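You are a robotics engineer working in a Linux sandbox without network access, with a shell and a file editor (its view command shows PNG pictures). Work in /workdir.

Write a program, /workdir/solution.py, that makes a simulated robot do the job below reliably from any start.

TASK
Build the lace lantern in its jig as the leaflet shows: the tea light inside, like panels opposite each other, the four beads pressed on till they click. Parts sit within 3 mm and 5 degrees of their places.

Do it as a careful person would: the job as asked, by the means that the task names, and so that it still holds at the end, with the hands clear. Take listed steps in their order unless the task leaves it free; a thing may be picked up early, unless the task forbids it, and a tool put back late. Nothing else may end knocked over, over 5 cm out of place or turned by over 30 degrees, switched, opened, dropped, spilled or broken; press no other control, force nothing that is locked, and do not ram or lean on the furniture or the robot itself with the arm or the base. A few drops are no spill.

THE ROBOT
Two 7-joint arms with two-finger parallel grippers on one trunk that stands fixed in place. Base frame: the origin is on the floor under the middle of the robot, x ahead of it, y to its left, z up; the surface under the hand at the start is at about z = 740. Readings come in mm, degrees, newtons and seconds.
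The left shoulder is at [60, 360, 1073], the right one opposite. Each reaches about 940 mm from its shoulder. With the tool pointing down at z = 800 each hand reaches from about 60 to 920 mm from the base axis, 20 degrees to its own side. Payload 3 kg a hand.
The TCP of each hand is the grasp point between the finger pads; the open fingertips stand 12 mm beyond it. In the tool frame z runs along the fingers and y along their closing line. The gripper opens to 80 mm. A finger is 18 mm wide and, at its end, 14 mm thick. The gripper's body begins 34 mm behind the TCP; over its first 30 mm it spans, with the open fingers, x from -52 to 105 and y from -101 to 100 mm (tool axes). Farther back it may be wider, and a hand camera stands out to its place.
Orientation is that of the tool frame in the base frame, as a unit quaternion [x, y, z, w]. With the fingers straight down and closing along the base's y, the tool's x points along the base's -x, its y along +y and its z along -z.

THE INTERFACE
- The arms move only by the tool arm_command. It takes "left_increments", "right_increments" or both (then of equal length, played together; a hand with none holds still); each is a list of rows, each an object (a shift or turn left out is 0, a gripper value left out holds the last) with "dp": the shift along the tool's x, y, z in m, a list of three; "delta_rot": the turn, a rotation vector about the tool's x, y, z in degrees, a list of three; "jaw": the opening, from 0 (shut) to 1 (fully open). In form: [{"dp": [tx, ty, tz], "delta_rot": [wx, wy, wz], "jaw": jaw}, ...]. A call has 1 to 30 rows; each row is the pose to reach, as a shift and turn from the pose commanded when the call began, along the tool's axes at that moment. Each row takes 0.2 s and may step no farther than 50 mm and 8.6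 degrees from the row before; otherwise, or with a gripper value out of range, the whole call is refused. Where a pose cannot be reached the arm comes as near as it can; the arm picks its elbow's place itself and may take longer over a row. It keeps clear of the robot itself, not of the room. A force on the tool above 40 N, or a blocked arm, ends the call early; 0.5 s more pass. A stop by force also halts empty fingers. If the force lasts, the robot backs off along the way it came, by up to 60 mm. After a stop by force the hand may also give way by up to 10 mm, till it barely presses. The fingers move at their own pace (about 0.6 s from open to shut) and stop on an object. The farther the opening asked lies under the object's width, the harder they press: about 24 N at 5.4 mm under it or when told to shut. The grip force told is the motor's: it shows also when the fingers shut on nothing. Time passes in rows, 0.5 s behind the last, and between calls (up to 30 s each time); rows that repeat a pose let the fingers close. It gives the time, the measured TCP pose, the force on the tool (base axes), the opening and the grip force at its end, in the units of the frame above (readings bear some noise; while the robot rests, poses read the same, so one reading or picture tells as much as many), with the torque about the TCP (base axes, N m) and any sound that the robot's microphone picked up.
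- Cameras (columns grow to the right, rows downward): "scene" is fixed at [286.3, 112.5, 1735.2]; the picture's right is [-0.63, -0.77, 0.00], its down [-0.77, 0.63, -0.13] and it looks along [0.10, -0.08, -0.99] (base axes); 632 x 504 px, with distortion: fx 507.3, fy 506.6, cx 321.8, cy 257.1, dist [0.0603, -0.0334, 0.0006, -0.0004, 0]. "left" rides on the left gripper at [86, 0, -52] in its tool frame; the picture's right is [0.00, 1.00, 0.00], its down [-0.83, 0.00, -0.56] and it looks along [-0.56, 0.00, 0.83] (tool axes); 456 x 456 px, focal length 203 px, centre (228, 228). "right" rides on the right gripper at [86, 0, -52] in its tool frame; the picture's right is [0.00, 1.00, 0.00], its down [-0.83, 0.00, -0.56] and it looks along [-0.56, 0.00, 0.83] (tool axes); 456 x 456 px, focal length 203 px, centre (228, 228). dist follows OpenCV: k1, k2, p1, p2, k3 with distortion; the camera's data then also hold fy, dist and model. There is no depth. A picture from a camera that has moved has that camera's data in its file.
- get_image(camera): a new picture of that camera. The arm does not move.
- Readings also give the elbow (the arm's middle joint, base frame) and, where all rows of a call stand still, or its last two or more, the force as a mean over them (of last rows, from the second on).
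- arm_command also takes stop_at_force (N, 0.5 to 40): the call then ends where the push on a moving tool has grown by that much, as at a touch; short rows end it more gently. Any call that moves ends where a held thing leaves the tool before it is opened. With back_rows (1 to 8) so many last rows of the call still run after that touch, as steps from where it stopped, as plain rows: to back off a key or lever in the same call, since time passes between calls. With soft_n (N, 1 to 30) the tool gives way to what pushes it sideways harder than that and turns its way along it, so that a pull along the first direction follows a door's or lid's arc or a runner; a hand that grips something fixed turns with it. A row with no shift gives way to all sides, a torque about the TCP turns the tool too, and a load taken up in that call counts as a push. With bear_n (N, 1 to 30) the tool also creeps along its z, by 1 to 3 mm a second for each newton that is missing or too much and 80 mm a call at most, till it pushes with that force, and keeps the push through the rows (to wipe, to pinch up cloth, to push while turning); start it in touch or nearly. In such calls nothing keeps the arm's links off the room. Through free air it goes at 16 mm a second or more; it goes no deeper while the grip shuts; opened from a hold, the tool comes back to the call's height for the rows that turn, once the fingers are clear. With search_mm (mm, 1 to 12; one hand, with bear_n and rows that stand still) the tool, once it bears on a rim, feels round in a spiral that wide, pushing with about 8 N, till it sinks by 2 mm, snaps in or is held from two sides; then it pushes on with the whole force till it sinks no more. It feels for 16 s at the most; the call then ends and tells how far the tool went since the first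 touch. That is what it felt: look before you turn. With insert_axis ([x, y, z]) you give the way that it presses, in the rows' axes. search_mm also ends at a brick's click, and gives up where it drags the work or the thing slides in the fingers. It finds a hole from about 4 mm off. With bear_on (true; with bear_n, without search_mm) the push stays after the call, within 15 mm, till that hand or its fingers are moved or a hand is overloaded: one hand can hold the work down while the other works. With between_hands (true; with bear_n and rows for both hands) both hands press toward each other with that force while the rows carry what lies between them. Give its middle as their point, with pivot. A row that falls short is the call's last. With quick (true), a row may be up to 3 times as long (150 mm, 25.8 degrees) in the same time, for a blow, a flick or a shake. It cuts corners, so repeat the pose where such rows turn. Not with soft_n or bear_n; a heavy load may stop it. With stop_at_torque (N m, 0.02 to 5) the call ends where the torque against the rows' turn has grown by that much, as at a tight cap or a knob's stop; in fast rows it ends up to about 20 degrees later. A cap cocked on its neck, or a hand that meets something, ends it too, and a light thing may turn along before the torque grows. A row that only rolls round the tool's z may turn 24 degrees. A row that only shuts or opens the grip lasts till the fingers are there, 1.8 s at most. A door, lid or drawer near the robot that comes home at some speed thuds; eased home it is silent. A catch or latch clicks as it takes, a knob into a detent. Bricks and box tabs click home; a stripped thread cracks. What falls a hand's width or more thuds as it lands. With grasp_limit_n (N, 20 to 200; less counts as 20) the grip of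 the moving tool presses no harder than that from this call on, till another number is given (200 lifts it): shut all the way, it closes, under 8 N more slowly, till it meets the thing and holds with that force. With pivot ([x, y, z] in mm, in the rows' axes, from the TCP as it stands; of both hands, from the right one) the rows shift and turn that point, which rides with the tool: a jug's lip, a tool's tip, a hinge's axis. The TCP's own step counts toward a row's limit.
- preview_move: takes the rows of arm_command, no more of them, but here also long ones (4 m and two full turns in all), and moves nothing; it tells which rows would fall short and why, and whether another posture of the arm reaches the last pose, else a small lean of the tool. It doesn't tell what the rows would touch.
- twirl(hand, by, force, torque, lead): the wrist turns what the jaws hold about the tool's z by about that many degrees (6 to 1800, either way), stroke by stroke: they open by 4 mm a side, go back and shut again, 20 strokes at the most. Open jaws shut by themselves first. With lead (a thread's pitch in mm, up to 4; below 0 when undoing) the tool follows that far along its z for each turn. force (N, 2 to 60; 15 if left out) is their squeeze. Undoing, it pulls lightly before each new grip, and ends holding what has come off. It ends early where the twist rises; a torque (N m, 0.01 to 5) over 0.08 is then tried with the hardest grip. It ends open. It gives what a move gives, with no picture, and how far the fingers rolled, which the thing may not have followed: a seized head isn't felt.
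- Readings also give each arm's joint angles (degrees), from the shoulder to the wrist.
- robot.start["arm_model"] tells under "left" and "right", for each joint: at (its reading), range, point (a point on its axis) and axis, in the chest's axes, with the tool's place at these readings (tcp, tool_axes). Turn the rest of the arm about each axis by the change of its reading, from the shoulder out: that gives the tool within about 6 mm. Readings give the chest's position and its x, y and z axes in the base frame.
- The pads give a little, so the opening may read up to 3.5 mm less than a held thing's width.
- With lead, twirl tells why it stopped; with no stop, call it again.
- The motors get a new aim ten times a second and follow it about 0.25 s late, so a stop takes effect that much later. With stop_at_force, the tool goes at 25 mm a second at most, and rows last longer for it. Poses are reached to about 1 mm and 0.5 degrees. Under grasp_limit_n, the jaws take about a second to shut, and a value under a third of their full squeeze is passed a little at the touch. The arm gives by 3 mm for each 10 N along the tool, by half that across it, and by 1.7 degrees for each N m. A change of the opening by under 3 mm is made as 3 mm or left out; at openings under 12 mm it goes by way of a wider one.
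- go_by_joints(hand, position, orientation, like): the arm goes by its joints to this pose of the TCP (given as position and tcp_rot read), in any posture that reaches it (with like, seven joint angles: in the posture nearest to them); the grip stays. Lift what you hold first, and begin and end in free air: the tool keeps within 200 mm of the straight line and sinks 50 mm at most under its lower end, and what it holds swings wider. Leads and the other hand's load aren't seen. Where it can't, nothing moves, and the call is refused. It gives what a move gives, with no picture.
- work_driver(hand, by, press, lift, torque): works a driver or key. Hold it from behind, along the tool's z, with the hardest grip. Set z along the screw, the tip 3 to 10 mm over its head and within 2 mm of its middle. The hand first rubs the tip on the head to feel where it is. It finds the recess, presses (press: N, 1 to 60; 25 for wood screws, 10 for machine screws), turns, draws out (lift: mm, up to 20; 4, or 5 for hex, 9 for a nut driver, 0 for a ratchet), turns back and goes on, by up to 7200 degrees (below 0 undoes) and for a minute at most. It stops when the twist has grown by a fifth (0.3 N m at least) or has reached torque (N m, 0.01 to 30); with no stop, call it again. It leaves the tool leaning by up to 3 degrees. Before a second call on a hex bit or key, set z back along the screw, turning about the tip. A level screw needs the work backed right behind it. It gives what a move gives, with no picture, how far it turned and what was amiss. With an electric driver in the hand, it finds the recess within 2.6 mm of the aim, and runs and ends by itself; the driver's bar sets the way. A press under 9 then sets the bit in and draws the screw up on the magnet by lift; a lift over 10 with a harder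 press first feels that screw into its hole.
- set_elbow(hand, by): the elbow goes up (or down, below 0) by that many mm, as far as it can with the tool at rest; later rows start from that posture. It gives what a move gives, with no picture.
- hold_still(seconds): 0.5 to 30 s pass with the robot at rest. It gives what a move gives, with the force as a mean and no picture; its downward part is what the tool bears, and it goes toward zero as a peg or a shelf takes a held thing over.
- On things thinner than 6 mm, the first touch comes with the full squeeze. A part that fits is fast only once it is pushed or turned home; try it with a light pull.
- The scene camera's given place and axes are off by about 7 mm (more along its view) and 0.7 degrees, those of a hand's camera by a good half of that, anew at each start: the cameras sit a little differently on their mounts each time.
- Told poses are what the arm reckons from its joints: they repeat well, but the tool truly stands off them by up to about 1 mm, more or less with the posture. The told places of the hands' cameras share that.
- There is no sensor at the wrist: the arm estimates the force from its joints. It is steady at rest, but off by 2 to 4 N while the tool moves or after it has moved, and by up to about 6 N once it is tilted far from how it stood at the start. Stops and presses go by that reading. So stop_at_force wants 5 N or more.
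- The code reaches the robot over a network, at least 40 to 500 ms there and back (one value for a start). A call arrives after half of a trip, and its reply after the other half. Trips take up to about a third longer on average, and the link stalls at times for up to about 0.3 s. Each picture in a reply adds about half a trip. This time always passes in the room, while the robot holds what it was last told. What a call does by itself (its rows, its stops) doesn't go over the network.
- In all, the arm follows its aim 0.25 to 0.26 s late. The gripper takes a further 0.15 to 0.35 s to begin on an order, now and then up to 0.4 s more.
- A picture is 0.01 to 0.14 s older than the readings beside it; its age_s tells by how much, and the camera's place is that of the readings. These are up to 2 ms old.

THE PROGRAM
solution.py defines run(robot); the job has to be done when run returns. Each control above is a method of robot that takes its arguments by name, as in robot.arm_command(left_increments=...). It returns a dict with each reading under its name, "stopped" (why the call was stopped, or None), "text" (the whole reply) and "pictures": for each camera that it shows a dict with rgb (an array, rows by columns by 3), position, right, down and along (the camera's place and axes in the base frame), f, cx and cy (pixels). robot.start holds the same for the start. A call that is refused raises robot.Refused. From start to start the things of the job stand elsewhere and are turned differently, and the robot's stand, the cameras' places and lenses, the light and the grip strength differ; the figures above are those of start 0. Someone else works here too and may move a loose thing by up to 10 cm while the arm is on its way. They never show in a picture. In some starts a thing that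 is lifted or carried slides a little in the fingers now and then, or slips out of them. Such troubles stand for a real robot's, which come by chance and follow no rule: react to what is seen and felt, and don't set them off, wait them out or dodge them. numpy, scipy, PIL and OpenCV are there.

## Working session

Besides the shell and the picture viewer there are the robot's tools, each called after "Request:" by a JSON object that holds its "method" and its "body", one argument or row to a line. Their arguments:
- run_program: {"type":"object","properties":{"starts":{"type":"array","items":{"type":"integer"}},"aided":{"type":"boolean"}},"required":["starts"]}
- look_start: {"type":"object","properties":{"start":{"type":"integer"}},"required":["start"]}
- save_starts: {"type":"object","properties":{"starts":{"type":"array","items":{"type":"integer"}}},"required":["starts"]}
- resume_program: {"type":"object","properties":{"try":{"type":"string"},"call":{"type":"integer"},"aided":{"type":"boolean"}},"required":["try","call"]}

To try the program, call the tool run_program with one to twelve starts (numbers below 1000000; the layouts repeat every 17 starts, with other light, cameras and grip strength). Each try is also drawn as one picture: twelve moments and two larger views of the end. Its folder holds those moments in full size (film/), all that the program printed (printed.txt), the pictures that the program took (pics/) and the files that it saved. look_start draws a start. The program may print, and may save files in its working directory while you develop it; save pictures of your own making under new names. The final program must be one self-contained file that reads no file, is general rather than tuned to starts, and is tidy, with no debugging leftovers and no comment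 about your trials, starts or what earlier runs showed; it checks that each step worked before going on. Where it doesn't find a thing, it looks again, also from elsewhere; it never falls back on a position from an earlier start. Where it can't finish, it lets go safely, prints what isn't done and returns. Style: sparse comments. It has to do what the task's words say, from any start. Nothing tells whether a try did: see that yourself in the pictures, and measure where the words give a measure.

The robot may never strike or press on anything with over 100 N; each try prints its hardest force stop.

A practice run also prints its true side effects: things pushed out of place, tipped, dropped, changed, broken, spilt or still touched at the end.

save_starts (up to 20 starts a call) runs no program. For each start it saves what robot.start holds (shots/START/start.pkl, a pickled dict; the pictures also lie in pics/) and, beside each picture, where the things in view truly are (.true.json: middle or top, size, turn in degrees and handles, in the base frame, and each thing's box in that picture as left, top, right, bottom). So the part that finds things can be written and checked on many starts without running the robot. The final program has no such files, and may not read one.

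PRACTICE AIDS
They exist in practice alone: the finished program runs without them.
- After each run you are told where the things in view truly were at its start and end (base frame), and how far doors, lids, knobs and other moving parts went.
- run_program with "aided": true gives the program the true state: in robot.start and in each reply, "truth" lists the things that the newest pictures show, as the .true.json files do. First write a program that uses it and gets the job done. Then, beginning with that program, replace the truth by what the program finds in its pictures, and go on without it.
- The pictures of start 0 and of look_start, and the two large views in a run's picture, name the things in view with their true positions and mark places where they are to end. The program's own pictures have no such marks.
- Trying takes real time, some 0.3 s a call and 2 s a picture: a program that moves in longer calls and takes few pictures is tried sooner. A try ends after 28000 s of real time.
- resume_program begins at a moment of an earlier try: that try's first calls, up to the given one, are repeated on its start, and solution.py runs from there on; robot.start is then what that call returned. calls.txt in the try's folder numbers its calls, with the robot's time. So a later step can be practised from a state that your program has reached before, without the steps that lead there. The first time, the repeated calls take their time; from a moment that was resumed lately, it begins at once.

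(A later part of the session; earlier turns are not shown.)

```bash
cd /workdir; cat src/a_geo.py src/b_see.py
```

```text
"""Builds the lace lantern in its jig, in the order of the leaflet.

The hand cameras are calibrated on the lantern's base. Every part is found by matching a model of its
edges to the pictures, is measured again in the fingers, and is checked in its place.
Lengths are in mm and angles in degrees. Poses are 4x4 matrices in the kit frame, whose origin is the
middle of the base's top face.
"""
import collections
import itertools

import cv2
import numpy as np
from numpy.linalg import inv, norm
from scipy.spatial.transform import Rotation

SURFACE_HEIGHT = 740.0
MAT_Z, TABLE_Z = -18.0, -26.0
SOCKET, POST_TOP, PIN_TOP, FRAME_TOP = 42.0, 98.0, 115.0, 106.0
UP = np.array([0.0, 0.0, 1.0])
NOTHING = np.zeros((0, 4, 4))


# Geometry

def twist(vector):
    """Poses from rows of a shift and a rotation vector."""
    vector = np.array(vector, float)
    flat = vector.reshape(-1, 6)
    poses = np.tile(np.eye(4), (len(flat), 1, 1))
    poses[:, :3, :3] = Rotation.from_rotvec(flat[:, 3:], degrees=True).as_matrix()
    poses[:, :3, 3] = flat[:, :3]
    return poses.reshape(vector.shape[:-1] + (4, 4))


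def untwist(pose):
    return np.r_[pose[:3, 3], Rotation.from_matrix(pose[:3, :3]).as_rotvec(degrees=True)]


def at(x=0.0, y=0.0, z=0.0, yaw=0.0, pitch=0.0, roll=0.0):
    pose = np.eye(4)
    pose[:3, :3] = Rotation.from_euler('ZYX', [yaw, pitch, roll], degrees=True).as_matrix()
    pose[:3, 3] = x, y, z
    return pose


def tool_pose(position, yaw=0.0, lean=0.0):
    """Fingers down; at yaw 0 the camera is on the robot's side, and a lean swings the fingers away from it."""
    return at(*position, yaw, 180.0 - lean)


def tool_yaw(pose):
    return np.degrees(np.arctan2(-pose[..., 0, 1], pose[..., 1, 1]))


def placed(pose, points):
    shift = pose[:3, 3] if pose.ndim == 2 else pose[:, None, :3, 3]
    return np.asarray(points, float) @ np.swapaxes(pose[..., :3, :3], -1, -2) + shift


def unit(vectors):
    return vectors / np.maximum(norm(vectors, axis=-1, keepdims=True), 1e-9)


def grid(*axes):
    return np.stack(np.meshgrid(*axes, indexing='ij'), -1).reshape(-1, len(axes)).astype(float)


def box(x0, x1, y0, y1, z0, z1):
    """A box as the affine map of the cube from -1 to 1."""
    return at((x0 + x1) / 2, (y0 + y1) / 2, (z0 + z1) / 2) @ np.diag([(x1 - x0) / 2, (y1 - y0) / 2, (z1 - z0) / 2, 1])


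def column(half, z0, z1):
    return box(-half, half, -half, half, z0, z1)


def grown(boxes, margin):
    boxes = np.array(boxes)
    boxes[..., :3, :3] *= 1 + margin / norm(boxes[..., :3, :3], axis=-2, keepdims=True)
    return boxes


def clearance(bodies, obstacles, limit=20.0):
    """For each body, a set of boxes, the least gap to the obstacles; below 0 where they overlap."""
    result = np.full(len(bodies), limit)
    spread = np.abs(bodies[..., :3, :3]).sum(-1)[:, :, None] + np.abs(obstacles[:, :3, :3]).sum(-1)
    apart = np.abs(bodies[:, :, None, :3, 3] - obstacles[:, :3, 3]) - spread
    body, piece, other = np.nonzero(apart.max(-1) < limit)
    a, b = bodies[body, piece, :3], obstacles[other, :3]
    arms = np.concatenate([a[..., :3], b[..., :3]], -1)
    own = unit(arms.transpose(0, 2, 1))
    axes = unit(np.concatenate([own, np.cross(own[:, :3, None], own[:, None, 3:]).reshape(-1, 9, 3)], 1))
    gaps = np.abs(axes @ (a[..., 3:] - b[..., 3:]))[..., 0] - np.abs(axes @ arms).sum(-1)
    np.minimum.at(result, body, np.where(norm(axes, axis=-1) > 0.5, gaps, -np.inf).max(1, initial=-np.inf))
    return result


def first_hit(eye, rays, boxes):
    """How many ray lengths from the eye each ray enters a box."""
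    nearest = np.full(len(rays), np.inf)
    for back in inv(boxes):
        start, way = placed(back, eye)[:, None], back[:3, :3] @ rays.T + 1e-12
        low, high = (-1 - start) / way, (1 - start) / way
        enter, leave = np.minimum(low, high).max(0), np.maximum(low, high).min(0)
        nearest = np.where((enter > 0) & (enter < np.minimum(leave, nearest)), enter, nearest)
    return nearest


# Models of the parts

def rectangle(half_x, half_y=None, x=0.0, y=0.0):
    return np.array([[1, -1], [1, 1], [-1, 1], [-1, -1]]) * [half_x, half_y or half_x] + [x, y]


def circle(radius=1.0, sides=20, x=0.0, y=0.0):
    angles = np.arange(sides) * 2 * np.pi / sides
    return radius / np.cos(0.8 * np.pi / sides) * np.c_[np.cos(angles), np.sin(angles)] + [x, y]


def loft(outline, *rings, spacing=6.0):
    """Samples of the outer edges of an outline scaled at each (height, scale); a clockwise one is a hole.

    A sample holds its point, its stretch of the edge and the normals of the two faces.
    """
    corners = np.array([np.c_[outline * scale, np.full(len(outline), z)] for z, scale in rings])
    onward = np.roll(corners, -1, 1)
    walls = unit(np.cross(onward[:-1] - corners[:-1], corners[1:] - corners[:-1]))
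    caps = np.broadcast_to(UP, walls[:1].shape)
    faces = np.concatenate([-caps, walls, caps])
    edges = np.concatenate([np.stack([corners, onward, faces[1:], faces[:-1]], 2),
                            np.stack([corners[:-1], corners[1:], np.roll(walls, 1, 1), walls], 2)])
    samples = []
    for start, end, left, right in edges.reshape(-1, 4, 3):
        if np.cross(left, right) @ (end - start) > 1e-6:
            count = int(np.ceil(norm(end - start) / spacing))
            step = (end - start) / count
            samples += [[start + (k + 0.5) * step, step, left, right] for k in range(count)]
    return samples


def prism(outline, z0, z1, spacing=6.0):
    return loft(outline, (z0, 1), (z1, 1), spacing=spacing)


CORNERS = SOCKET * np.array([[1, -1], [-1, -1], [1, 1], [-1, 1]])


class Shape:
    """Edges and colour for the cameras, boxes for the planner, and the part's turns about its own axis."""

    def __init__(self, colour, edges, boxes, core, turns, step, solid=None):
        self.colour, self.boxes, self.core, self.step = colour, np.array(boxes), np.array(core, float), step
        self.solid = grown(boxes if solid is None else solid, -0.3)
        self.points, self.stretch, self.left, self.right = np.array(edges, np.float32).transpose(1, 0, 2)
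        self.sharp = (self.left * self.right).sum(1) < 0.75
        self.middle = (self.points.min(0) + self.points.max(0)) / 2
        self.radius = norm(self.points - self.middle, axis=1).max()
        self.turns = np.array([at(yaw=360 * k / turns) for k in range(turns)])
        self.round = turns > 4


def base_shape():
    sockets = [edge for x, y in CORNERS for edge in prism(rectangle(5.3, 5.3, x, y)[::-1], -3, 0, 4)]
    edges = prism(rectangle(60), -3, 0) + sockets + prism(circle(20)[::-1], -3, 0)
    edges = [edge for edge in edges if edge[0][2] == 0 and np.abs(edge[0][:2]).min() < 55]
    return Shape('pale', edges, [column(60, MAT_Z, 0)], grid([-30, 0, 30], [-30, 0, 30], [0]), 4, 10)


def post_shape():
    side = np.array([[8, -8], [8, -1.7], [4, -1.7], [4, 1.7], [8, 1.7]])
    grooved = np.vstack([side @ at(yaw=90 * k)[:2, :2].T for k in range(4)])
    edges = prism(rectangle(5), -12, -1) + prism(grooved, 0, POST_TOP, 8)
    edges = [edge for edge in edges if edge[0][2] != -1]
    edges += loft(circle(3, 12), (POST_TOP + 2, 1), (PIN_TOP - 1.5, 1), (PIN_TOP, 0.6), spacing=4)
    boxes = [column(5, -12, 0), column(8, 0, POST_TOP), column(3, POST_TOP, PIN_TOP)]
    return Shape('brown', edges, boxes, grid([0], [0], [49, 5, 27, 71, 93]), 4, 4, boxes[:2])


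def panel_shape(colour):
    return Shape(colour, prism(rectangle(37.4, 0.95), 0, 95.7), [box(-37.5, 37.5, -0.9, 0.9, 0, 96)],
                 grid([-31, 31], [0], [50, 25, 72]), 2, 4)


def frame_shape():
    edges = [edge for edge in prism(rectangle(54), 0, 8, 8) if np.abs(edge[0][:2]).min() < 50]
    edges += prism(rectangle(27)[::-1], 0, 8, 8)
    edges += [edge for x, y in CORNERS for edge in prism(circle(3.7, 8, x, y)[::-1], 0, 8)]
    return Shape('pale', edges, [at(yaw=90 * k) @ box(27, 54, -54, 54, 0, 8) for k in range(4)],
                 [placed(at(yaw=90 * k), [40, y, 8]) for k in range(4) for y in (-20, 20)], 4, 8)


def light_shape():
    edges = prism(circle(19, 24), 0, 18.3) + loft(circle(1, 8), (25, 4.7), (38, 1))
    boxes = [at(yaw=45 * k) @ box(-18, 18, -7.5, 7.5, 0, 18) for k in range(4)] + [column(4.5, 18, 38)]
    return Shape('pale', edges, boxes, grid([-10, 10], [-10, 10], [12]), 24, 5, grown(boxes, -1))


def bead_shape():
    dome = [(12.2 + 7.4 * np.sin(a), 8 * np.cos(a)) for a in np.radians([0, 27, 54, 80])]
    return Shape('pale', loft(circle(1, 14), (0, 8), *dome), [column(8, 0, 19)], [[0, 0, 10]], 24, 3,
                 [column(5, 0, 15)])


def roof_shape():
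    edges = loft(rectangle(1), (0, 26), (6, 26), (6, 31), (8, 31), (28, 12))
    edges += loft(circle(1, 12), (34, 8), (44.7, 8), (46.2, 6.5))
    boxes = [column(26, 0, 6), column(31, 6, 15), column(24, 15, 22), column(17, 22, 28), column(8, 28, 46)]
    return Shape('pink', edges, boxes, grid([-15, 15], [-15, 15], [14]), 4, 6,
                 [column(26, 0, 6), column(31, 6, 8), column(21, 8, 18), column(12, 18, 28), column(5, 28, 46)])


BASE = base_shape()
SHAPES = {'base': BASE, 'tea light': light_shape(), 'post': post_shape(), 'pink panel': panel_shape('pink'),
          'teal panel': panel_shape('teal'), 'frame': frame_shape(), 'bead': bead_shape(), 'roof': roof_shape()}


def hand_boxes(opening, tip=12.0):
    """The gripper, its camera and the wrist in the tool frame."""
    half = opening / 2
    fingers = [at(yaw=turn) @ piece for piece in (box(-9, 9, half, half + 14, -6, tip),
                                                   box(-10, 10, half + 3, half + 20, -18, -6),
                                                   box(-11, 11, half + 9, half + 28, -34, -18)) for turn in (0, 180)]
    return np.array(fingers + [box(-31, 31, -101, 101, -105, -34), box(-53, -30, -24, 24, -80, -41),
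                               box(68, 112, -24, 24, -84, -42), box(30, 90, -15, 15, -110, -70),
                               column(50, -170, -105), column(80, -290, -170)])


# Pictures

# Per colour: mean and spread of log(red / green) and log(blue / green), against the base's birch.
COLOURS = {'pale': ((0.01, -0.03), (0.07, 0.1)), 'brown': ((0.38, -0.46), (0.14, 0.2)),
           'pink': ((0.45, 0.19), (0.17, 0.12)), 'teal': ((-0.42, -0.04), (0.16, 0.09)),
           'blue': ((-0.16, 0.14), (0.08, 0.08))}
BLUR_LEVELS = np.array([0.8, 1.6, 3.2, 6.4])


def sample(image, pixels, how=cv2.INTER_LINEAR):
    flat = np.asarray(pixels, np.float32).reshape(-1, 2)
    rows = np.zeros((len(flat) // 1000 + 1, 1000, 2), np.float32)
    rows.reshape(-1, 2)[:len(flat)] = flat
    values = cv2.remap(image, rows, None, how, borderMode=cv2.BORDER_REPLICATE)
    return values.reshape(-1, *image.shape[2:])[:len(flat)].reshape(pixels.shape[:-1] + image.shape[2:])


class Camera:
    """Where a hand's camera is in the kit frame, and the hands that may block its sight."""

    def __init__(self, pose, hands, focal=203.0, centre=(228, 228), size=(456, 456)):
        self.pose, self.hands = pose, hands
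        self.focal, self.centre, self.size = focal, np.float32(centre) - 0.5, np.float32(size)

    def pixels(self, local):
        return self.centre + local[..., :2] * (self.focal / np.maximum(local[..., 2:], 1.0))

    def shows(self, local, pixels):
        within = np.abs(pixels - self.size / 2) < self.size / 2 - 5
        return (local[..., 2] > 20) & within[..., 0] & within[..., 1]

    def occluders(self, boxes):
        return np.concatenate([boxes, self.hands])

    def edges(self, shape, pose, boxes):
        """The edge samples in sight: point, pixel, normal, length in pixels, and how the pixel moves across the edge."""
        to_camera = inv(self.pose) @ pose
        eye = inv(to_camera)[:3, 3]
        rays = shape.points - eye
        left, right = ((rays * normals).sum(1) < 0 for normals in (shape.left, shape.right))
        local = placed(to_camera, shape.points)
        pixels = self.pixels(local)
        keep = np.flatnonzero(((left != right) | (left & right & shape.sharp)) & self.shows(local, pixels))
        blockers = np.concatenate([shape.solid, inv(pose) @ grown(self.occluders(boxes), 0.5)])
        keep = keep[first_hit(eye, rays[keep], blockers) > 1 - 1 / norm(rays[keep], axis=1)]
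        local = local[keep]
        across = np.cross(shape.stretch[keep] @ to_camera[:3, :3].T, local)
        normal, length = unit(across[:, :2]), self.focal * norm(across, axis=1) / (local ** 2).sum(1)
        gradient = np.c_[normal, -(normal * local[:, :2]).sum(1) / local[:, 2]] * self.focal / local[:, 2:]
        return placed(self.pose, local), pixels[keep], normal, length, gradient @ self.pose[:3, :3].T


class View(Camera):
    """A picture from a hand's camera."""

    def __init__(self, picture, arm, hands):
        self.arm, self.told_hands = arm, hands
        self.number = picture.get('number')  #dbg
        self.rgb = picture['rgb'].astype(np.float32)
        self.logs = np.log(self.rgb + 8)
        self.told = at(*picture['position'])
        self.told[:3, :3] = Rotation.from_matrix(np.c_[picture['right'], picture['down'], picture['along']]).as_matrix()
        self.lever = self.told[:3, 3] - arm.told[:3, 3]
        self.maps, self.depth = {}, np.full((2, 2), 1e4, np.float32)
        super().__init__(None, None, picture['f'], (picture['cx'], picture['cy']), self.rgb.shape[1::-1])
        self.locate()

    def locate(self, own_error=(0,) * 6):
        self.own_error = twist(own_error)  #dbg
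        self.pose = inv(self.arm.kit) @ at(*-self.arm.offset) @ self.told @ self.arm.mount @ twist(own_error)
        self.hands = np.concatenate([inv(arm.kit) @ hand for arm, hand in self.told_hands])

    def block(self, boxes):
        """Notes how far the camera sees past these boxes and the hands."""
        pose = self.pose
        rows, columns = (np.arange(1, length, 3) for length in self.rgb.shape[:2])
        pixels = grid(rows, columns)[:, ::-1]
        rays = np.c_[(pixels - self.centre) / self.focal, np.ones(len(pixels))] @ pose[:3, :3].T
        depth = first_hit(pose[:3, 3], rays, grown(self.occluders(boxes), 1.0))
        self.depth = np.minimum(depth, 1e4).astype(np.float32).reshape(len(rows), -1)

    def sees(self, local, pixels):
        return self.shows(local, pixels) & (local[..., 2] < sample(self.depth, (pixels - 1) / 3, cv2.INTER_NEAREST) + 4)

    def chroma(self):
        logs = cv2.GaussianBlur(self.logs, (0, 0), 0.8)
        return logs[..., [0, 2]] - logs[..., 1:2]

    def likeness(self, colour, level=0):
        if (colour, level) not in self.maps:
            mean, spread = COLOURS[colour]
            match = np.exp(-0.5 * (((self.chroma() - self.arm.birch - mean) / spread) ** 2).sum(-1) ** 2 / 4)
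            self.maps[colour, level] = cv2.GaussianBlur(match.astype(np.float32), (0, 0), BLUR_LEVELS[level] - 0.3)
        return self.maps[colour, level]

    def edginess(self, level):
        """The direction of edges as cosine and sine of the doubled angle, fading where there is none."""
        if level not in self.maps:
            blur = BLUR_LEVELS[level]
            logs = cv2.GaussianBlur(self.logs, (0, 0), blur)
            dx, dy = (cv2.Sobel(logs, cv2.CV_32F, k, 1 - k, ksize=1) for k in (1, 0))
            xx, yy, xy = (dx * dx).sum(-1), (dy * dy).sum(-1), (dx * dy).sum(-1)
            self.maps[level] = (np.dstack([xx - yy, 2 * xy]) / (xx + yy + (0.06 / blur) ** 2)[..., None]).astype(np.float32)
        return self.maps[level]


def colour_score(colour, points, views):
    """How well each set of points has a colour."""
    total, seen = np.zeros((2, len(points)))
    for view in views:
        local = placed(inv(view.pose), points)
        pixels = view.pixels(local)
        visible = view.sees(local, pixels)
        total += (visible * sample(view.likeness(colour, 1), pixels)).mean(1)
        seen += visible.mean(1)
    return total / (seen + 0.3)


def outline_evidence(shape, poses, view, blur, share=1.0):
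    """Per pose, in pixels of outline: how much lies on edges that enclose the shape's colour, how much is seen, and all."""
    if len(poses) > 4000:
        return np.hstack([outline_evidence(shape, poses[k:k + 4000], view, blur, share) for k in range(0, len(poses), 4000)])
    some = np.random.default_rng(0).random(len(shape.points)) < share
    points, stretch = shape.points[some], shape.stretch[some]
    to_camera = (inv(view.pose) @ poses).astype(np.float32)
    eyes = -np.einsum('nji,nj->ni', to_camera[:, :3, :3], to_camera[:, :3, 3])
    left, right = (eyes @ normals[some].T > (normals[some] * points).sum(1) for normals in (shape.left, shape.right))
    which, edge = np.nonzero(left != right)
    local = (to_camera[:, :3, :3] @ points.T + to_camera[:, :3, 3:])[which, :, edge]
    (x, y, z), (dx, dy, dz) = local.T, (to_camera[:, :3, :3] @ stretch.T)[which, :, edge].T
    across = np.stack([dy * z - dz * y, dz * x - dx * z])
    length = np.hypot(*across) + 1e-6
    nx, ny = across / np.where(left[which, edge], -length, length)
    distance = np.median(norm(eyes - shape.middle, axis=1))
    level = int(np.argmin(np.abs(np.log(BLUR_LEVELS * distance / (blur * view.focal)))))
    pixels, outward = view.pixels(local), np.c_[nx, ny] * (0.7 + BLUR_LEVELS[level])
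    field, likeness = sample(view.edginess(level), pixels), view.likeness(shape.colour, level)
    agree = field[:, 0] * (nx * nx - ny * ny) + field[:, 1] * 2 * nx * ny
    inside, outside = sample(likeness, pixels - outward), sample(likeness, pixels + outward)
    value = 0.8 * agree * (0.3 + 0.7 * inside) + 0.2 * (inside - outside)
    length *= view.focal / (x * x + y * y + z * z)
    visible = length * view.sees(local, pixels)
    return np.array([np.bincount(which, amount, len(poses)) for amount in (visible * value, visible, length)])


def outline_score(shape, poses, views, blur, share=1.0):
    """How well the visible outline of the shape fits the pictures at each pose, up to 1."""
    if not len(poses):
        return np.zeros(0)
    total, seen, whole = sum(outline_evidence(shape, poses, view, blur, share) for view in views)
    return total / (seen + 0.15 * whole / len(views) ** 0.5 + 1e-9)


def distinct_score(shape, poses, views, blur, share=1.0):
    """The outline score, less what a small shape would also get beside it on a long edge."""
    scores = outline_score(shape, poses, views, blur, share)
    if shape.radius > 15:
        return scores
    beside = np.array([[outline_score(shape, at(*(way * shift)) @ poses, views, blur, share) for shift in (-20, 20)]
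                       for way in np.eye(3)[:2]])
    return scores - np.maximum(beside.mean(1).max(0), 0)


def support(shape, poses, views, blur):
    """Compares nearby poses: outline that fits counts for a pose, outline that does not counts against it."""
    total, seen, whole = np.stack([outline_evidence(shape, poses, view, blur) for view in views], 1)
    say = np.sqrt(np.median(whole, axis=1, keepdims=True) + 1)
    return ((total - 0.15 * seen) / say).sum(0) / say.sum()


def edge_matches(view, shape, pose, boxes, reach):
    """Visible edge points, how their pixels move across the edge, how far off the picture's edge is, and a weight."""
    points, pixels, normal, length, gradient = view.edges(shape, pose, boxes)
    steps = np.arange(-reach - 1, reach + 1.01, 0.5)
    line = pixels[:, None] + steps[:, None] * normal[:, None]
    profile = sum(sample(view.rgb, line + k * normal[:, None, ::-1] * [1, -1], cv2.INTER_CUBIC) for k in (-0.8, 0, 0.8)) / 3
    slope = norm(profile[:, 2:] - profile[:, :-2], axis=-1)
    before, here, after = slope[:, :-2], slope[:, 1:-1], slope[:, 2:]
    peaks = np.where((here >= before) & (here >= after), here, 0)
    best = np.arange(len(points)), np.argmax(np.sqrt(peaks) * np.exp(-(steps[2:-2] / reach) ** 2), 1)
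    offset = steps[2:-2][best[1]] + 0.25 * (before - after)[best] / np.minimum((before - 2 * here + after)[best], -1e-6)
    contrast = peaks[best] / (0.1 * profile.mean((1, 2)) + 4)
    weight = contrast ** 2 / (contrast ** 2 + 1) * np.minimum(length / 4, 1.5)
    return points, gradient, offset, weight * 60 / (60 + weight.sum())


def jacobian(frame, points, gradient):
    """How the offsets change as the points shift along and turn about the axes of a frame."""
    gradient = gradient @ frame[:3, :3]
    return np.c_[gradient, np.radians(np.cross(placed(inv(frame), points), gradient))]


def robust_step(slopes, offset, weight, sofar, spread, reach):
    step, prior = np.zeros(len(spread)), 1 / np.square(spread)
    for scale in (2, 1, 0.5, 0.25, 0.25):
        weighted = 3 * slopes.T * weight / (1 + ((offset - slopes @ step) / (scale * reach)) ** 2)
        step = np.linalg.solve(weighted @ slopes + np.diag(prior), weighted @ offset - prior * sofar)
    return step


def fit(shape, pose, views, boxes, spread, about=None, reaches=(2.5, 2, 1.5)):
    """Moves a pose onto the pictures' edges; spread is how far it may be off, in the frame `about`."""
    about = at(*placed(pose, shape.middle)) if about is None else about
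    change = np.zeros(6)
    for reach in reaches:
        frame = about @ twist(change)
        matches = [edge_matches(view, shape, frame @ inv(about) @ pose, boxes, reach) for view in views]
        points, gradient, offset, weight = map(np.concatenate, zip(*matches))
        change += robust_step(jacobian(frame, points, gradient), offset, weight, change, spread, reach)
    return about @ twist(change) @ inv(about) @ pose


def anchor(view, boxes):
    """Takes out what is left of a picture's pose error, by the base in it."""
    change = np.zeros(6)
    for reach in (2, 1.5):
        points, gradient, offset, weight = edge_matches(view, BASE, np.eye(4), boxes, reach)
        change += robust_step(-jacobian(view.pose, points, gradient), offset, weight, change, [0.5] * 3 + [0.02] * 3, reach)
        view.locate(change)


def calibrate(arm, views):
    """Fits the base's pose, as this arm reckons it, together with the seat of the arm's camera."""
    axes = np.concatenate([np.c_[np.eye(3), view.told[:3, :3]] for view in views])
    arm.offset = np.linalg.lstsq(axes, np.concatenate([view.lever for view in views]), rcond=None)[0][:3]
    for view in views:
        view.locate()
        view.block(NOTHING)
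    seen_at = [climb(BASE, np.eye(4), [view], [5, 5, 3, 0, 0, 1], (8, 8, 5, 3, 2)) for view in views]
    kit, change = arm.kit, np.r_[np.zeros(6), untwist(arm.mount)]
    for reach in (4, 3, 2, 1.5, 1.5):
        rows = []
        for view, pose in zip(views, seen_at):
            points, gradient, offset, weight = edge_matches(view, BASE, pose, NOTHING, reach)
            offset += ((points - placed(inv(pose), points)) * gradient).sum(1)
            slopes = np.c_[jacobian(np.eye(4), points, gradient), -jacobian(view.pose, points, gradient)]
            rows.append((slopes, offset, weight))
        spread = [20, 20, 20, 0.02, 0.02, 5] + [5] * 3 + [0.6] * 3
        change += robust_step(*map(np.concatenate, zip(*rows)), change, spread, reach)
        arm.kit, arm.mount = kit @ twist(change[:6]), twist(change[6:])
        seen_at = [np.eye(4)] * len(views)
        for view in views:
            view.locate()
    arm.birch = np.median([sample(view.chroma(), view.pixels(placed(inv(view.pose), BASE.core))) for view in views], (0, 1))
    for view in views:
        view.maps.clear()
        anchor(view, NOTHING)


def climb(shape, pose, views, spread, blurs, about=None):
    """Random search round a pose for the best outline, on ever finer blurs."""
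    random, spread = np.random.default_rng(0), np.array(spread, float)
    for blur in blurs:
        frame = at(*placed(pose, shape.middle)) if about is None else about
        draws = random.normal(size=(60, 6)) * (spread > 0)
        draws = np.r_[draws, -draws]
        changes = draws * spread * blur / blurs[0]
        scores = support(shape, frame @ twist(changes) @ inv(frame) @ pose, views, blur)
        best = np.argsort(scores - 0.002 * (draws ** 2).sum(1))[-6:]
        pose = frame @ twist(changes[best].mean(0)) @ inv(frame) @ pose
    return pose
```

```bash
cd /workdir; cat src/c_find.py src/d_arm.py
```

```text
# Finding things

def refine(shape, pose, views, boxes, shift, tilted=False):
    """The best pose, with its score, within some mm of the given one; unless tilted, on the same support."""
    turn = np.degrees(shift / norm((placed(pose, shape.points) - placed(pose, shape.middle))[:, :2], axis=1).max())
    yaw = 0 if shape.round and pose[2, 2] > 0.99 else turn
    spread = np.array([shift, shift, shift * tilted, turn * tilted, turn * tilted, yaw])
    pose = climb(shape, pose, views, spread, np.geomspace(max(shift, 1.5), 1.0, 5 + 3 * tilted))
    pose = fit(shape, pose, views, boxes, [1, 1, 0.2 + tilted, 0.5 + 2 * tilted, 0.5 + 2 * tilted, 0.01 + yaw / 3])
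    return distinct_score(shape, pose[None], views, 1.2)[0], pose


def ground(points, mat):
    """The height of the mat or the table under the points."""
    return np.where(np.abs(placed(inv(mat), points)[..., :2]).max(-1) < 1.01, MAT_Z, TABLE_Z)


def candidates(shape, rest, views, area, mat):
    """The likeliest poses on a grid over the area, with the shape in one rest."""
    def best(poses, count):
        return poses if len(poses) <= count else poses[np.argsort(outline_score(shape, poses, views, 0.6 * shape.step, 0.3))[-count:]]
    pivot = placed(rest, shape.core[0])
    spots = grid(np.arange(*area[:2], shape.step), np.arange(*area[2:], shape.step), [pivot[2]])
    spots[:, 2] += ground(spots, mat)
    spots = spots[colour_score(shape.colour, spots[:, None], views) > 0.45]
    poses = twist(np.c_[spots, 0 * spots]) @ at(*-pivot) @ rest
    reach = norm((placed(rest, shape.points) - pivot)[:, :2], axis=1).max()
    if shape.radius < 15:
        poses = best(poses, 3000)
        poses = poses[np.argsort(distinct_score(shape, poses, views, 0.6 * shape.step, 0.3))[-500:]]
    yaws = np.arange(0, 360 / len(shape.turns) if rest[2, 2] > 0.99 else 360, np.degrees(1.5 * shape.step / reach))
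    poses = (poses[:, None] @ np.array([inv(rest) @ at(*pivot, yaw) @ at(*-pivot) @ rest for yaw in yaws])).reshape(-1, 4, 4)
    poses[:, 2, 3] = rest[2, 3] + ground(placed(poses, shape.middle[None])[:, 0], mat)
    colour = colour_score(shape.colour, placed(poses, shape.core), views)
    return best(poses[colour > max(0.45, colour.max(initial=0) - 0.35)], 1500)


def fits_in(shape, pose, boxes):
    heart = pose @ at(*shape.core[0]) @ column(0.1, -0.1, 0.1)
    return clearance((pose @ shape.solid)[None], boxes)[0] > -3 and clearance(heart[None, None], boxes)[0] > 2


def search(shape, rests, views, boxes, area, mat, count=1, tilted=False):
    """The best scores and poses of so many shapes that rest in one of the given ways within an area."""
    for view in views:
        view.block(boxes)
    poses = np.concatenate([candidates(shape, rest, views, area, mat) for rest in rests])
    poses = poses[clearance(poses[:, None] @ shape.solid, boxes, 0.0) > -shape.step]
    scores = distinct_score(shape, poses, views, 0.6 * shape.step)
    middles = placed(poses, shape.middle[None])[:, 0]
    tried, found = [], []
    while len(tried) < 3 + 6 * count and scores.max(initial=0) > (0.6 * found[count - 1][0] if len(found) >= count else 0.05):
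        best = np.argmax(scores)
        alike = (poses[:, :3, 2] @ poses[best, :3, 2] > 0.8) & (norm(middles - middles[best], axis=1) < 2 * shape.step)
        scores[alike] = 0
        tried.append(refine(shape, poses[best], views, boxes, 0.7 * shape.step, tilted))
        found = []
        for score, pose in sorted(tried, key=lambda entry: -entry[0]):
            if fits_in(shape, pose, np.concatenate([boxes] + [other @ shape.boxes for _, other in found])):
                found.append((score, pose))
        for score, pose in found:
            scores[(norm(middles - placed(pose, shape.middle), axis=1) < 3 * shape.step) & (scores < 0.7 * score)] = 0
    return found[:count]


def find_mat(views):
    """The mat under the kit, as a box."""
    xs, ys = np.arange(-300.0, 250, 3), np.arange(-480.0, 480, 3)
    blue = colour_score('blue', grid(xs, ys, [MAT_Z])[:, None], views).reshape(len(xs), -1) > 0.4
    xs, ys = xs[blue.sum(1) > 60], ys[blue.sum(0) > 40]
    return box(xs.min() - 2, xs.max() + 2, ys.min() - 2, ys.max() + 2, TABLE_Z, MAT_Z)


def find_leaflet(views):
    """The leaning sheet behind the kit, as the plane on which the pictures agree best."""
    sheet = grid([0], np.linspace(-150, 150, 45), np.linspace(20, 160, 20))
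    best = np.array([180.0, 0.0, 31.0])
    for view in views:
        view.block(NOTHING)
    for blur, steps in ((3.0, grid(range(-60, 61, 6), range(-15, 16, 3), [-4, 0, 4])),
                        (1.5, grid(*[range(-3, 4)] * 3) * [2, 1, 1.5]), (1.0, grid(*[range(-2, 3)] * 3) * [1, 0.5, 0.7])):
        options = best + steps
        points = placed(np.array([at(x, 0, TABLE_Z, yaw, lean) for x, yaw, lean in options]), sheet)
        total, squares = 0, 0
        for view in views:
            grey = view.logs.mean(-1)
            detail = np.tanh(10 * (cv2.GaussianBlur(grey, (0, 0), blur) - cv2.GaussianBlur(grey, (0, 0), 4 * blur)))
            local = placed(inv(view.pose), points)
            pixels = view.pixels(local)
            values = sample(detail, pixels) * view.sees(local, pixels)
            total, squares = total + values, squares + values ** 2
        best = options[np.argmax((total ** 2).sum(1) / (squares.sum(1) + 1))]
    return at(best[0], 0, TABLE_Z, best[1], best[2]) @ box(0, 60, -330, 330, -40, 305)


# The arms

class Setback(Exception):
    """A step did not work; the job looks again and makes another attempt."""


class Arm:
    def __init__(self, robot, readings, name, side):
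        self.robot, self.readings, self.name, self.side = robot, readings, name, side
        self.kit = at(550, 0, SURFACE_HEIGHT - TABLE_Z)
        self.mount, self.offset, self.birch = np.eye(4), np.zeros(3), np.array([0.03, -0.09])
        self.load = self.grip = self.origin = None
        self.snapped = self.dropped = False

    @property
    def told(self):
        pose = at(*self.readings[self.name + '_position'])
        pose[:3, :3] = Rotation.from_quat(self.readings[self.name + '_tcp_rot']).as_matrix()
        return pose

    @property
    def pose(self):
        return inv(self.kit) @ self.told

    @property
    def opening(self):
        return self.readings[self.name + '_gripper_width']

    def yaw(self, pose):
        """The tool's yaw, counted within the wrist's range."""
        return (tool_yaw(pose) + 70 * self.side + 180) % 360 - 180 - 70 * self.side

    def can_face(self, pose):
        return np.abs(self.yaw(pose) + 70 * self.side) < 143

    def line(self, start, end, step=45.0, turn=5.8):
        """Poses that ease from start to end, turning the way that the wrist can."""
        yaws = self.yaw(start), self.yaw(end)
        first, last = (at(yaw=-yaw)[:3, :3] @ pose[:3, :3] for yaw, pose in zip(yaws, (start, end)))
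        tilt = Rotation.from_matrix(last @ first.T).as_rotvec()
        shift = end[:3, 3] - start[:3, 3]
        count = int(np.ceil(1.25 * max(norm(shift) / step, np.hypot(yaws[1] - yaws[0], np.degrees(norm(tilt))) / turn, 0.1)))
        poses = []
        for share in np.arange(1, count + 1) / count:
            share -= 0.04 * np.sin(2 * np.pi * share)
            pose = at(*(start[:3, 3] + share * shift), yaws[0] + share * (yaws[1] - yaws[0]))
            pose[:3, :3] = pose[:3, :3] @ Rotation.from_rotvec(share * tilt).as_matrix() @ first
            poses.append(pose)
        return poses + [end]

    def path(self, *stops, **pace):
        stops = (self.pose,) + stops
        return [pose for start, end in zip(stops, stops[1:]) for pose in self.line(start, end, **pace)]

    def rows(self, poses, origin, jaw=None):
        changes = [untwist(inv(origin) @ pose) for pose in poses]
        grip = {} if jaw is None else {'jaw': float(np.clip(jaw / 80, 0, 1))}
        return {self.name + '_increments': [dict(dp=list(c[:3] / 1000), delta_rot=list(c[3:]), **grip) for c in changes]}

    def play(self, poses, jaw=None, **options):
        """Runs through the poses; tells whether something stopped the tool."""
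        origin = self.pose
        for k in range(0, len(poses), 30):
            self.readings.update(self.robot.arm_command(**self.rows(poses[k:k + 30], origin, jaw), **options))
            stopped = self.readings['stopped']
            if stopped: log('stopped', self.name, stopped[:110], untwist(self.pose)[:3])  #dbg
            self.snapped |= 'snap' in self.readings['text'].partition('heard:')[2]
            if self.load and (self.opening < 0.5 or 'left the tool' in (stopped or '')):
                self.dropped = True
                raise Setback('it slipped out of the fingers')
            if stopped:
                return True
            origin = poses[k:k + 30][-1]
        return False

    def go(self, *stops, jaw=None, **pace):
        """A move through free air."""
        for _ in range(2):
            if self.play(self.path(*stops, **pace), jaw):
                raise Setback('the arm was stopped on its way')
            error = untwist(inv(stops[-1]) @ self.pose)
            if norm(error[:3]) < 3 and norm(error[3:]) < 2:
                return
            stops = stops[-1:]
        raise Setback('the arm fell short')

    def reaches(self, *stops):
        poses = self.path(*stops, step=400, turn=45)[:30]
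        return 'fall short' not in self.robot.preview_move(**self.rows(poses, self.pose))['text']

    def shifts(self, *offsets, **options):
        """Runs through these offsets from where the tool stands, without turning it."""
        return self.play([at(*offset) @ self.pose for offset in offsets], **options)

    def lower(self, depth, force, step=1.5):
        return self.shifts(*np.linspace(0, -depth, int(depth / step) + 2)[1:, None] * UP, stop_at_force=force)

    def settle(self, tip, target, across, along):
        """Brings a point that rides with the tool to its target within these tolerances, arriving from above."""
        for gain in (0.8, 0.6, 0.5, 0.4, 0.4):
            error = target - placed(self.pose, tip)
            if norm(error[:2]) < across and abs(error[2]) < along:
                break
            self.shifts(*[gain * error + lift * UP for lift in (2, 2, 1, 0)])
        log('settle', gain, error)  #dbg

    def set_jaw(self, opening):
        self.load, self.dropped = None, False
        self.play([self.pose], opening)
```

```bash
cd /workdir; cat src/e_kit.py
```

```text
# The kit

class Kind:
    """A kind of part: how it is held, how deep it goes into its seat, how it comes and how it may land."""

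    def __init__(self, name, count, width, contacts, reaches, depth, rests, falls):
        self.name, self.count, self.width, self.depth = name, count, width, depth
        self.shape = SHAPES[name]
        self.rests, self.falls = ([self.resting(pose) for pose in poses] for poses in (rests, falls))
        grips = [(tool_pose(contact, 0, lean) @ at(z=-reach), 0.4 * (j + k))
                 for (j, contact), (k, reach) in itertools.product(enumerate(contacts), enumerate(reaches))
                 for lean in range(-100, 101, 10)]
        poses, costs = map(np.array, zip(*grips))
        free = clearance(poses[:, None] @ hand_boxes(width + 10), self.shape.boxes) > 2.5
        self.grips = (self.shape.turns[:, None] @ poses[free]).reshape(-1, 4, 4)
        self.costs = np.tile(costs[free], len(self.shape.turns))
        self.opening = max(width + 11, 14)

    def resting(self, pose):
        """The pose moved so that its height is that of the part's lowest point."""
        return at(z=pose[2, 3] - placed(pose, self.shape.points)[:, 2].min()) @ pose


def tipped(*angles, lifts=(0,)):
    return [at(z=lift, pitch=angle) for angle in angles for lift in lifts]


PANEL_FALLS = [at(roll=roll) @ at(pitch=pitch) for roll in (90, 78, 62, 45, 28, 12) for pitch in (0, 90)] + [at(z=17, roll=90)]
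KINDS = {kind.name: kind for kind in (
    Kind('post', 4, 16, [(0, 0, 80), (0, 0, 86)], (6, 10), 12, [at(z=2)],
         tipped(90, lifts=(0, 14, 18)) + tipped(0, lifts=(18,)) + tipped(15, 35, 55, 72, 82, 98, 108, 125, 145)),
    Kind('pink panel', 2, 2, [(0, 0, 82.5)], (3.5, 6.5), POST_TOP, [at()], PANEL_FALLS),
    Kind('teal panel', 2, 2, [(0, 0, 82.5)], (3.5, 6.5), POST_TOP, [at()], PANEL_FALLS),
    Kind('roof', 1, 16, [(0, 0, 39)], (3, 6), 6, [at()], tipped(0, lifts=(16, 124)) + tipped(15, 30, 50, 122)),
    Kind('frame', 1, 27, [(0, 40.5, 4)], (2, 5, 9), 17, [at(z=8)], tipped(0, lifts=(0, 16, 133)) + tipped(8, 18, 35, 55, 75)),
    Kind('tea light', 1, 38, [(0, 0, 12)], (7, 9), 5, [at()], tipped(0, lifts=(18,)) + tipped(20, 90, 136)),
    Kind('bead', 4, 16, [(0, 0, 8), (0, 0, 11)], (5.5, 8.5), 9, tipped(0, 90), tipped(0, 90, lifts=(16, 124))))}

# The leaflet's steps: each part's kind and its seat.
STEPS = ([('tea light', at(z=-5))] + [('post', at(x, y)) for x, y in CORNERS]
         + [('pink panel', at(x, 0, 0, 90)) for x in (SOCKET, -SOCKET)]
         + [('teal panel', at(0, y)) for y in (SOCKET, -SOCKET)] + [('frame', at(z=POST_TOP))]
         + [('bead', at(x, y, FRAME_TOP)) for x, y in CORNERS] + [('roof', at(z=FRAME_TOP - 6))])
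WORK_AREA = (-235, 200, -420, 420)
FAINT, CLEAR = 0.15, 0.42


class Part:
    """A part where it was last seen, and how well; seat is set once it is built in."""

    def __init__(self, name, pose, score=1.0, seat=None):
        self.name, self.shape, self.pose, self.score, self.seat = name, SHAPES[name], pose, score, seat
        self.sure = score > CLEAR and pose[2, 2] > 0.99

    @property
    def middle(self):
        return placed(self.pose, self.shape.middle)


def misfit(shape, pose, seat):
    """The seat turned the way that is nearest to the pose, and how far the pose is off it in mm and degrees."""
    options = seat @ shape.turns
    seat = options[np.argmax((options[:, :3, :3] * pose[:3, :3]).sum((1, 2)))]
    if shape.round:
        seat = seat @ at(yaw=untwist(inv(seat) @ pose)[5])
    return seat, norm(placed(pose, shape.middle) - placed(seat, shape.middle)), norm(untwist(inv(seat) @ pose)[3:])


def around(point, reach):
    return point[0] - reach, point[0] + reach, point[1] - reach, point[1] + reach


class Table:
    """What is known to be on the table."""

    def __init__(self):
        self.base = Part('base', np.eye(4), seat=np.eye(4))
        self.parts = [self.base]
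        self.fixtures = [at(yaw=90 * k) @ box(61, 68, -42, 42, MAT_Z, -6) for k in range(4)]
        self.mat = box(-600, 600, -900, 900, TABLE_Z, MAT_Z)
        self.lost_at, self.ghosts = {}, []

    def things(self, *without):
        return np.concatenate([self.fixtures, [at(z=-1) @ self.mat]]
                              + [part.pose @ part.shape.boxes for part in self.parts if part not in without])

    def obstacles(self, *without):
        return np.r_[self.things(*without), [self.mat, box(-600, 600, -900, 900, -100, TABLE_Z)]]

    def loose(self, name):
        return [part for part in self.parts if part.name == name and part.seat is None]

    def seated(self, name, near, within):
        return [part for part in self.parts if part.name == name and part.seat is not None
                and norm(part.seat[:2, 3] - near[:2, 3]) < within]

    def forget(self, part):
        if part in self.parts:
            self.parts.remove(part)
        self.lost_at[part.name] = part.middle

    def spot(self, name, views, area, count=1, fallen=False):
        """New parts of a kind that the pictures show in an area."""
        kind = KINDS[name]
        boxes = np.concatenate([self.things()] + [ghost.pose @ ghost.shape.boxes for ghost in self.ghosts if ghost.name == name])
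        found = search(kind.shape, kind.rests, views, boxes, area, self.mat, count)
        if fallen:
            other = search(kind.shape, kind.falls, views, boxes, area, self.mat, count, tilted=True)
            found = sorted(found + [(score - 0.05, pose) for score, pose in other], key=lambda entry: -entry[0])[:count]
        log('spot', name, *[(score, untwist(pose)) for score, pose in found])  #dbg
        return [Part(name, pose, score) for score, pose in found if score > FAINT]

    def follow(self, part, views, shift):
        boxes = self.things(part)
        for view in views:
            view.block(boxes)
        return refine(part.shape, part.pose, views, boxes, shift)

    def survey(self, views):
        self.fixtures.append(find_leaflet(views))
        self.mat = find_mat(views)
        for name, kind in KINDS.items():
            self.parts += self.spot(name, views, WORK_AREA, kind.count)
        for part in self.parts[1:]:
            part.score, part.pose = self.follow(part, views, 2)
            part.sure = part.score > CLEAR and part.pose[2, 2] > 0.99
        self.note_holders()

    def note_holders(self):
        """Adds the stand and the rails that the parts came in to the obstacles."""
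        posts, frames, pinks, teals = ([part.pose for part in self.loose(name) if part.sure]
                                       for name in ('post', 'frame', 'pink panel', 'teal panel'))
        if posts:
            (x0, y0), (x1, y1) = np.min(posts, 0)[:2, 3] - 11, np.max(posts, 0)[:2, 3] + 11
            self.fixtures.append(box(x0, x1, y0, y1, MAT_Z, -4.5))
        self.fixtures += [pose @ box(-31, 31, y - 4, y + 4, 0, 17) for pose in pinks + teals for y in (-6.5, 6.5)]
        self.fixtures += [at(*pose[:3, 3]) @ box(-42, 42, y - 6, y + 6, -8, -0.5) for pose in frames for y in (-40, 40)]

    def check(self, part, views):
        """Measures a part that should be in its seat, and gives its score."""
        boxes, foot = self.things(part), at(*part.seat[:3, 3])
        for view in views:
            view.block(boxes)
        seat, twirl = misfit(part.shape, part.pose, part.seat)[0], 0.01 if part.shape.round else 1.0
        play, tilt = (0.25, 0.8) if part.name == 'post' else (0.7, 0.3)
        pose = climb(part.shape, seat, views, [play, play, 0, tilt, tilt, twirl], (1.6, 1.2, 0.9), foot)
        part.pose = fit(part.shape, pose, views, boxes, [play, play, 0.5, tilt, tilt, twirl], foot)
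        score = outline_score(part.shape, part.pose[None], views, 1.2)[0]
        log('  check', part.name, score, untwist(inv(foot) @ part.pose @ inv(seat) @ foot))  #dbg
        return score

    def goal(self, part, seat, views):
        """The seat as the parts that form it really stand."""
        if part.name in ('tea light', 'post'):
            return seat
        if part.name in ('bead', 'roof'):
            frame = self.seated('frame', seat, 100)[0]
            self.check(frame, views)
            actual = frame.pose @ inv(misfit(frame.shape, frame.pose, frame.seat)[0]) @ seat
            return at(*(actual - seat)[:2, 3]) @ seat
        posts = self.seated('post', seat, 70 if part.name == 'frame' else 50)
        for post in posts:
            self.check(post, views)
        feet = np.array([post.seat[:2, 3] - seat[:2, 3] for post in posts])
        leans = np.array([placed(post.pose, POST_TOP * UP)[:2] - post.seat[:2, 3] for post in posts])
        yaw = np.degrees((feet[:, 0] * leans[:, 1] - feet[:, 1] * leans[:, 0]).sum() / (feet ** 2).sum())
        return at(*(seat[:3, 3] + [*leans.mean(0), 0]), yaw) @ at(*-seat[:3, 3]) @ seat

    def held_pose(self, part, tool, views):
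        """Measures a part in the fingers, where it can slide and swing in the plane of the pads."""
        shape, boxes, twirl = part.shape, self.things(part), 0.01 if part.shape.round else 1.0
        for view in views:
            view.block(boxes)
        kept = fit(shape, part.pose, views, boxes, [0.7, 0.5, 0.7, 0.4, 0.5, twirl], tool, (3, 2.5, 2, 1.5))
        swings = twist(grid([0], [0], [0], [0], np.arange(-15, 15.1, 1.5), [0]))
        slides = grid(np.arange(-6, 6.1, 1.5), [0], np.arange(-9, 30, 1.5))
        slides = np.r_[slides, np.arange(3, 30, 1.5)[:, None] * -tool[2, :3] * [1, 0, 1]]
        poses = (tool @ twist(np.c_[slides, 0 * slides])[:, None] @ swings @ inv(tool) @ kept).reshape(-1, 4, 4)
        slid = poses[np.argmax(support(shape, poses, views, 1.2))]
        slid = fit(shape, slid, views, boxes, [1.5, 0.3, 1.5, 0.3, 1.5, twirl], tool, (3, 2.5, 2, 1.5))
        old, new = support(shape, np.array([kept, slid]), views, 1.0)
        log('held', old, untwist(inv(tool) @ kept @ inv(part.pose) @ tool), new, untwist(inv(tool) @ slid @ inv(part.pose) @ tool))  #dbg
        return slid if new > 1.05 * old + 0.02 else kept


# Planning a grasp

Plan = collections.namedtuple('Plan', 'cost part arm opening grasp end')


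def room(tools, opening, obstacles):
    """The least gap round the hand as it comes straight down to each pose."""
    hand = hand_boxes(opening, 9.0)
    gaps = np.full(len(tools), 12.0)
    for height in (0, 15, 40, 75, 115):
        free = gaps > 3.5
        gaps[free] = np.minimum(gaps[free], clearance((at(z=height) @ tools[free])[:, None] @ hand, obstacles, 12.0))
    return gaps


def effort(arm, tools, opening, obstacles):
    """How awkward each tool pose is for the arm; infinite where the hand does not fit."""
    lean = np.degrees(np.arccos(np.clip(-tools[:, 2, 2], -1, 1)))
    wrist = placed(arm.kit @ tools, [[0, 0, -210]])[:, 0] - [60, 360 * arm.side, 1073]
    costs = (lean / 25) ** 2 + np.abs(arm.yaw(tools) + 40 * arm.side) / 120 + norm(wrist, axis=1) / 300
    usable = arm.can_face(tools) & (np.abs(tools[:, 2, 1]) < 0.4) & (lean < 95)
    usable[usable] = room(tools[usable], opening, obstacles) > 3.5
    costs[usable] += (12 - room(at(z=8) @ tools[usable], opening, obstacles)) / 4
    return np.where(usable, costs, np.inf)


def plans(arms, part, pose, seat, obstacles, wider=0):
    """Ways to take a part from a pose to a seat."""
    kind, found = KINDS[part.name], []
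    down = np.flatnonzero((pose @ kind.grips)[:, 2, 2] < -0.6)
    tools, finals = pose @ kind.grips[down], {}
    for arm, margin in itertools.product(arms, (7, 0)):
        opening = kind.opening + margin + wider
        costs = kind.costs[down] + (margin == 0) + effort(arm, tools, opening, obstacles)
        for k in np.argsort(costs)[:min(60, np.isfinite(costs).sum())]:
            ends = seat @ kind.shape.turns @ kind.grips[down[k]]
            key = arm, down[k] % (len(kind.grips) // len(kind.shape.turns))
            if key not in finals:
                finals[key] = ends, effort(arm, ends, kind.opening + wider, obstacles)
            ends, more = finals[key]
            more = more + np.abs(arm.yaw(ends) - arm.yaw(tools[k])) / 300
            found += [Plan(costs[k] + more[j], part, arm, opening, tools[k], ends[j])
                      for j in np.argsort(more)[:4] if np.isfinite(more[j])]
    return found
```

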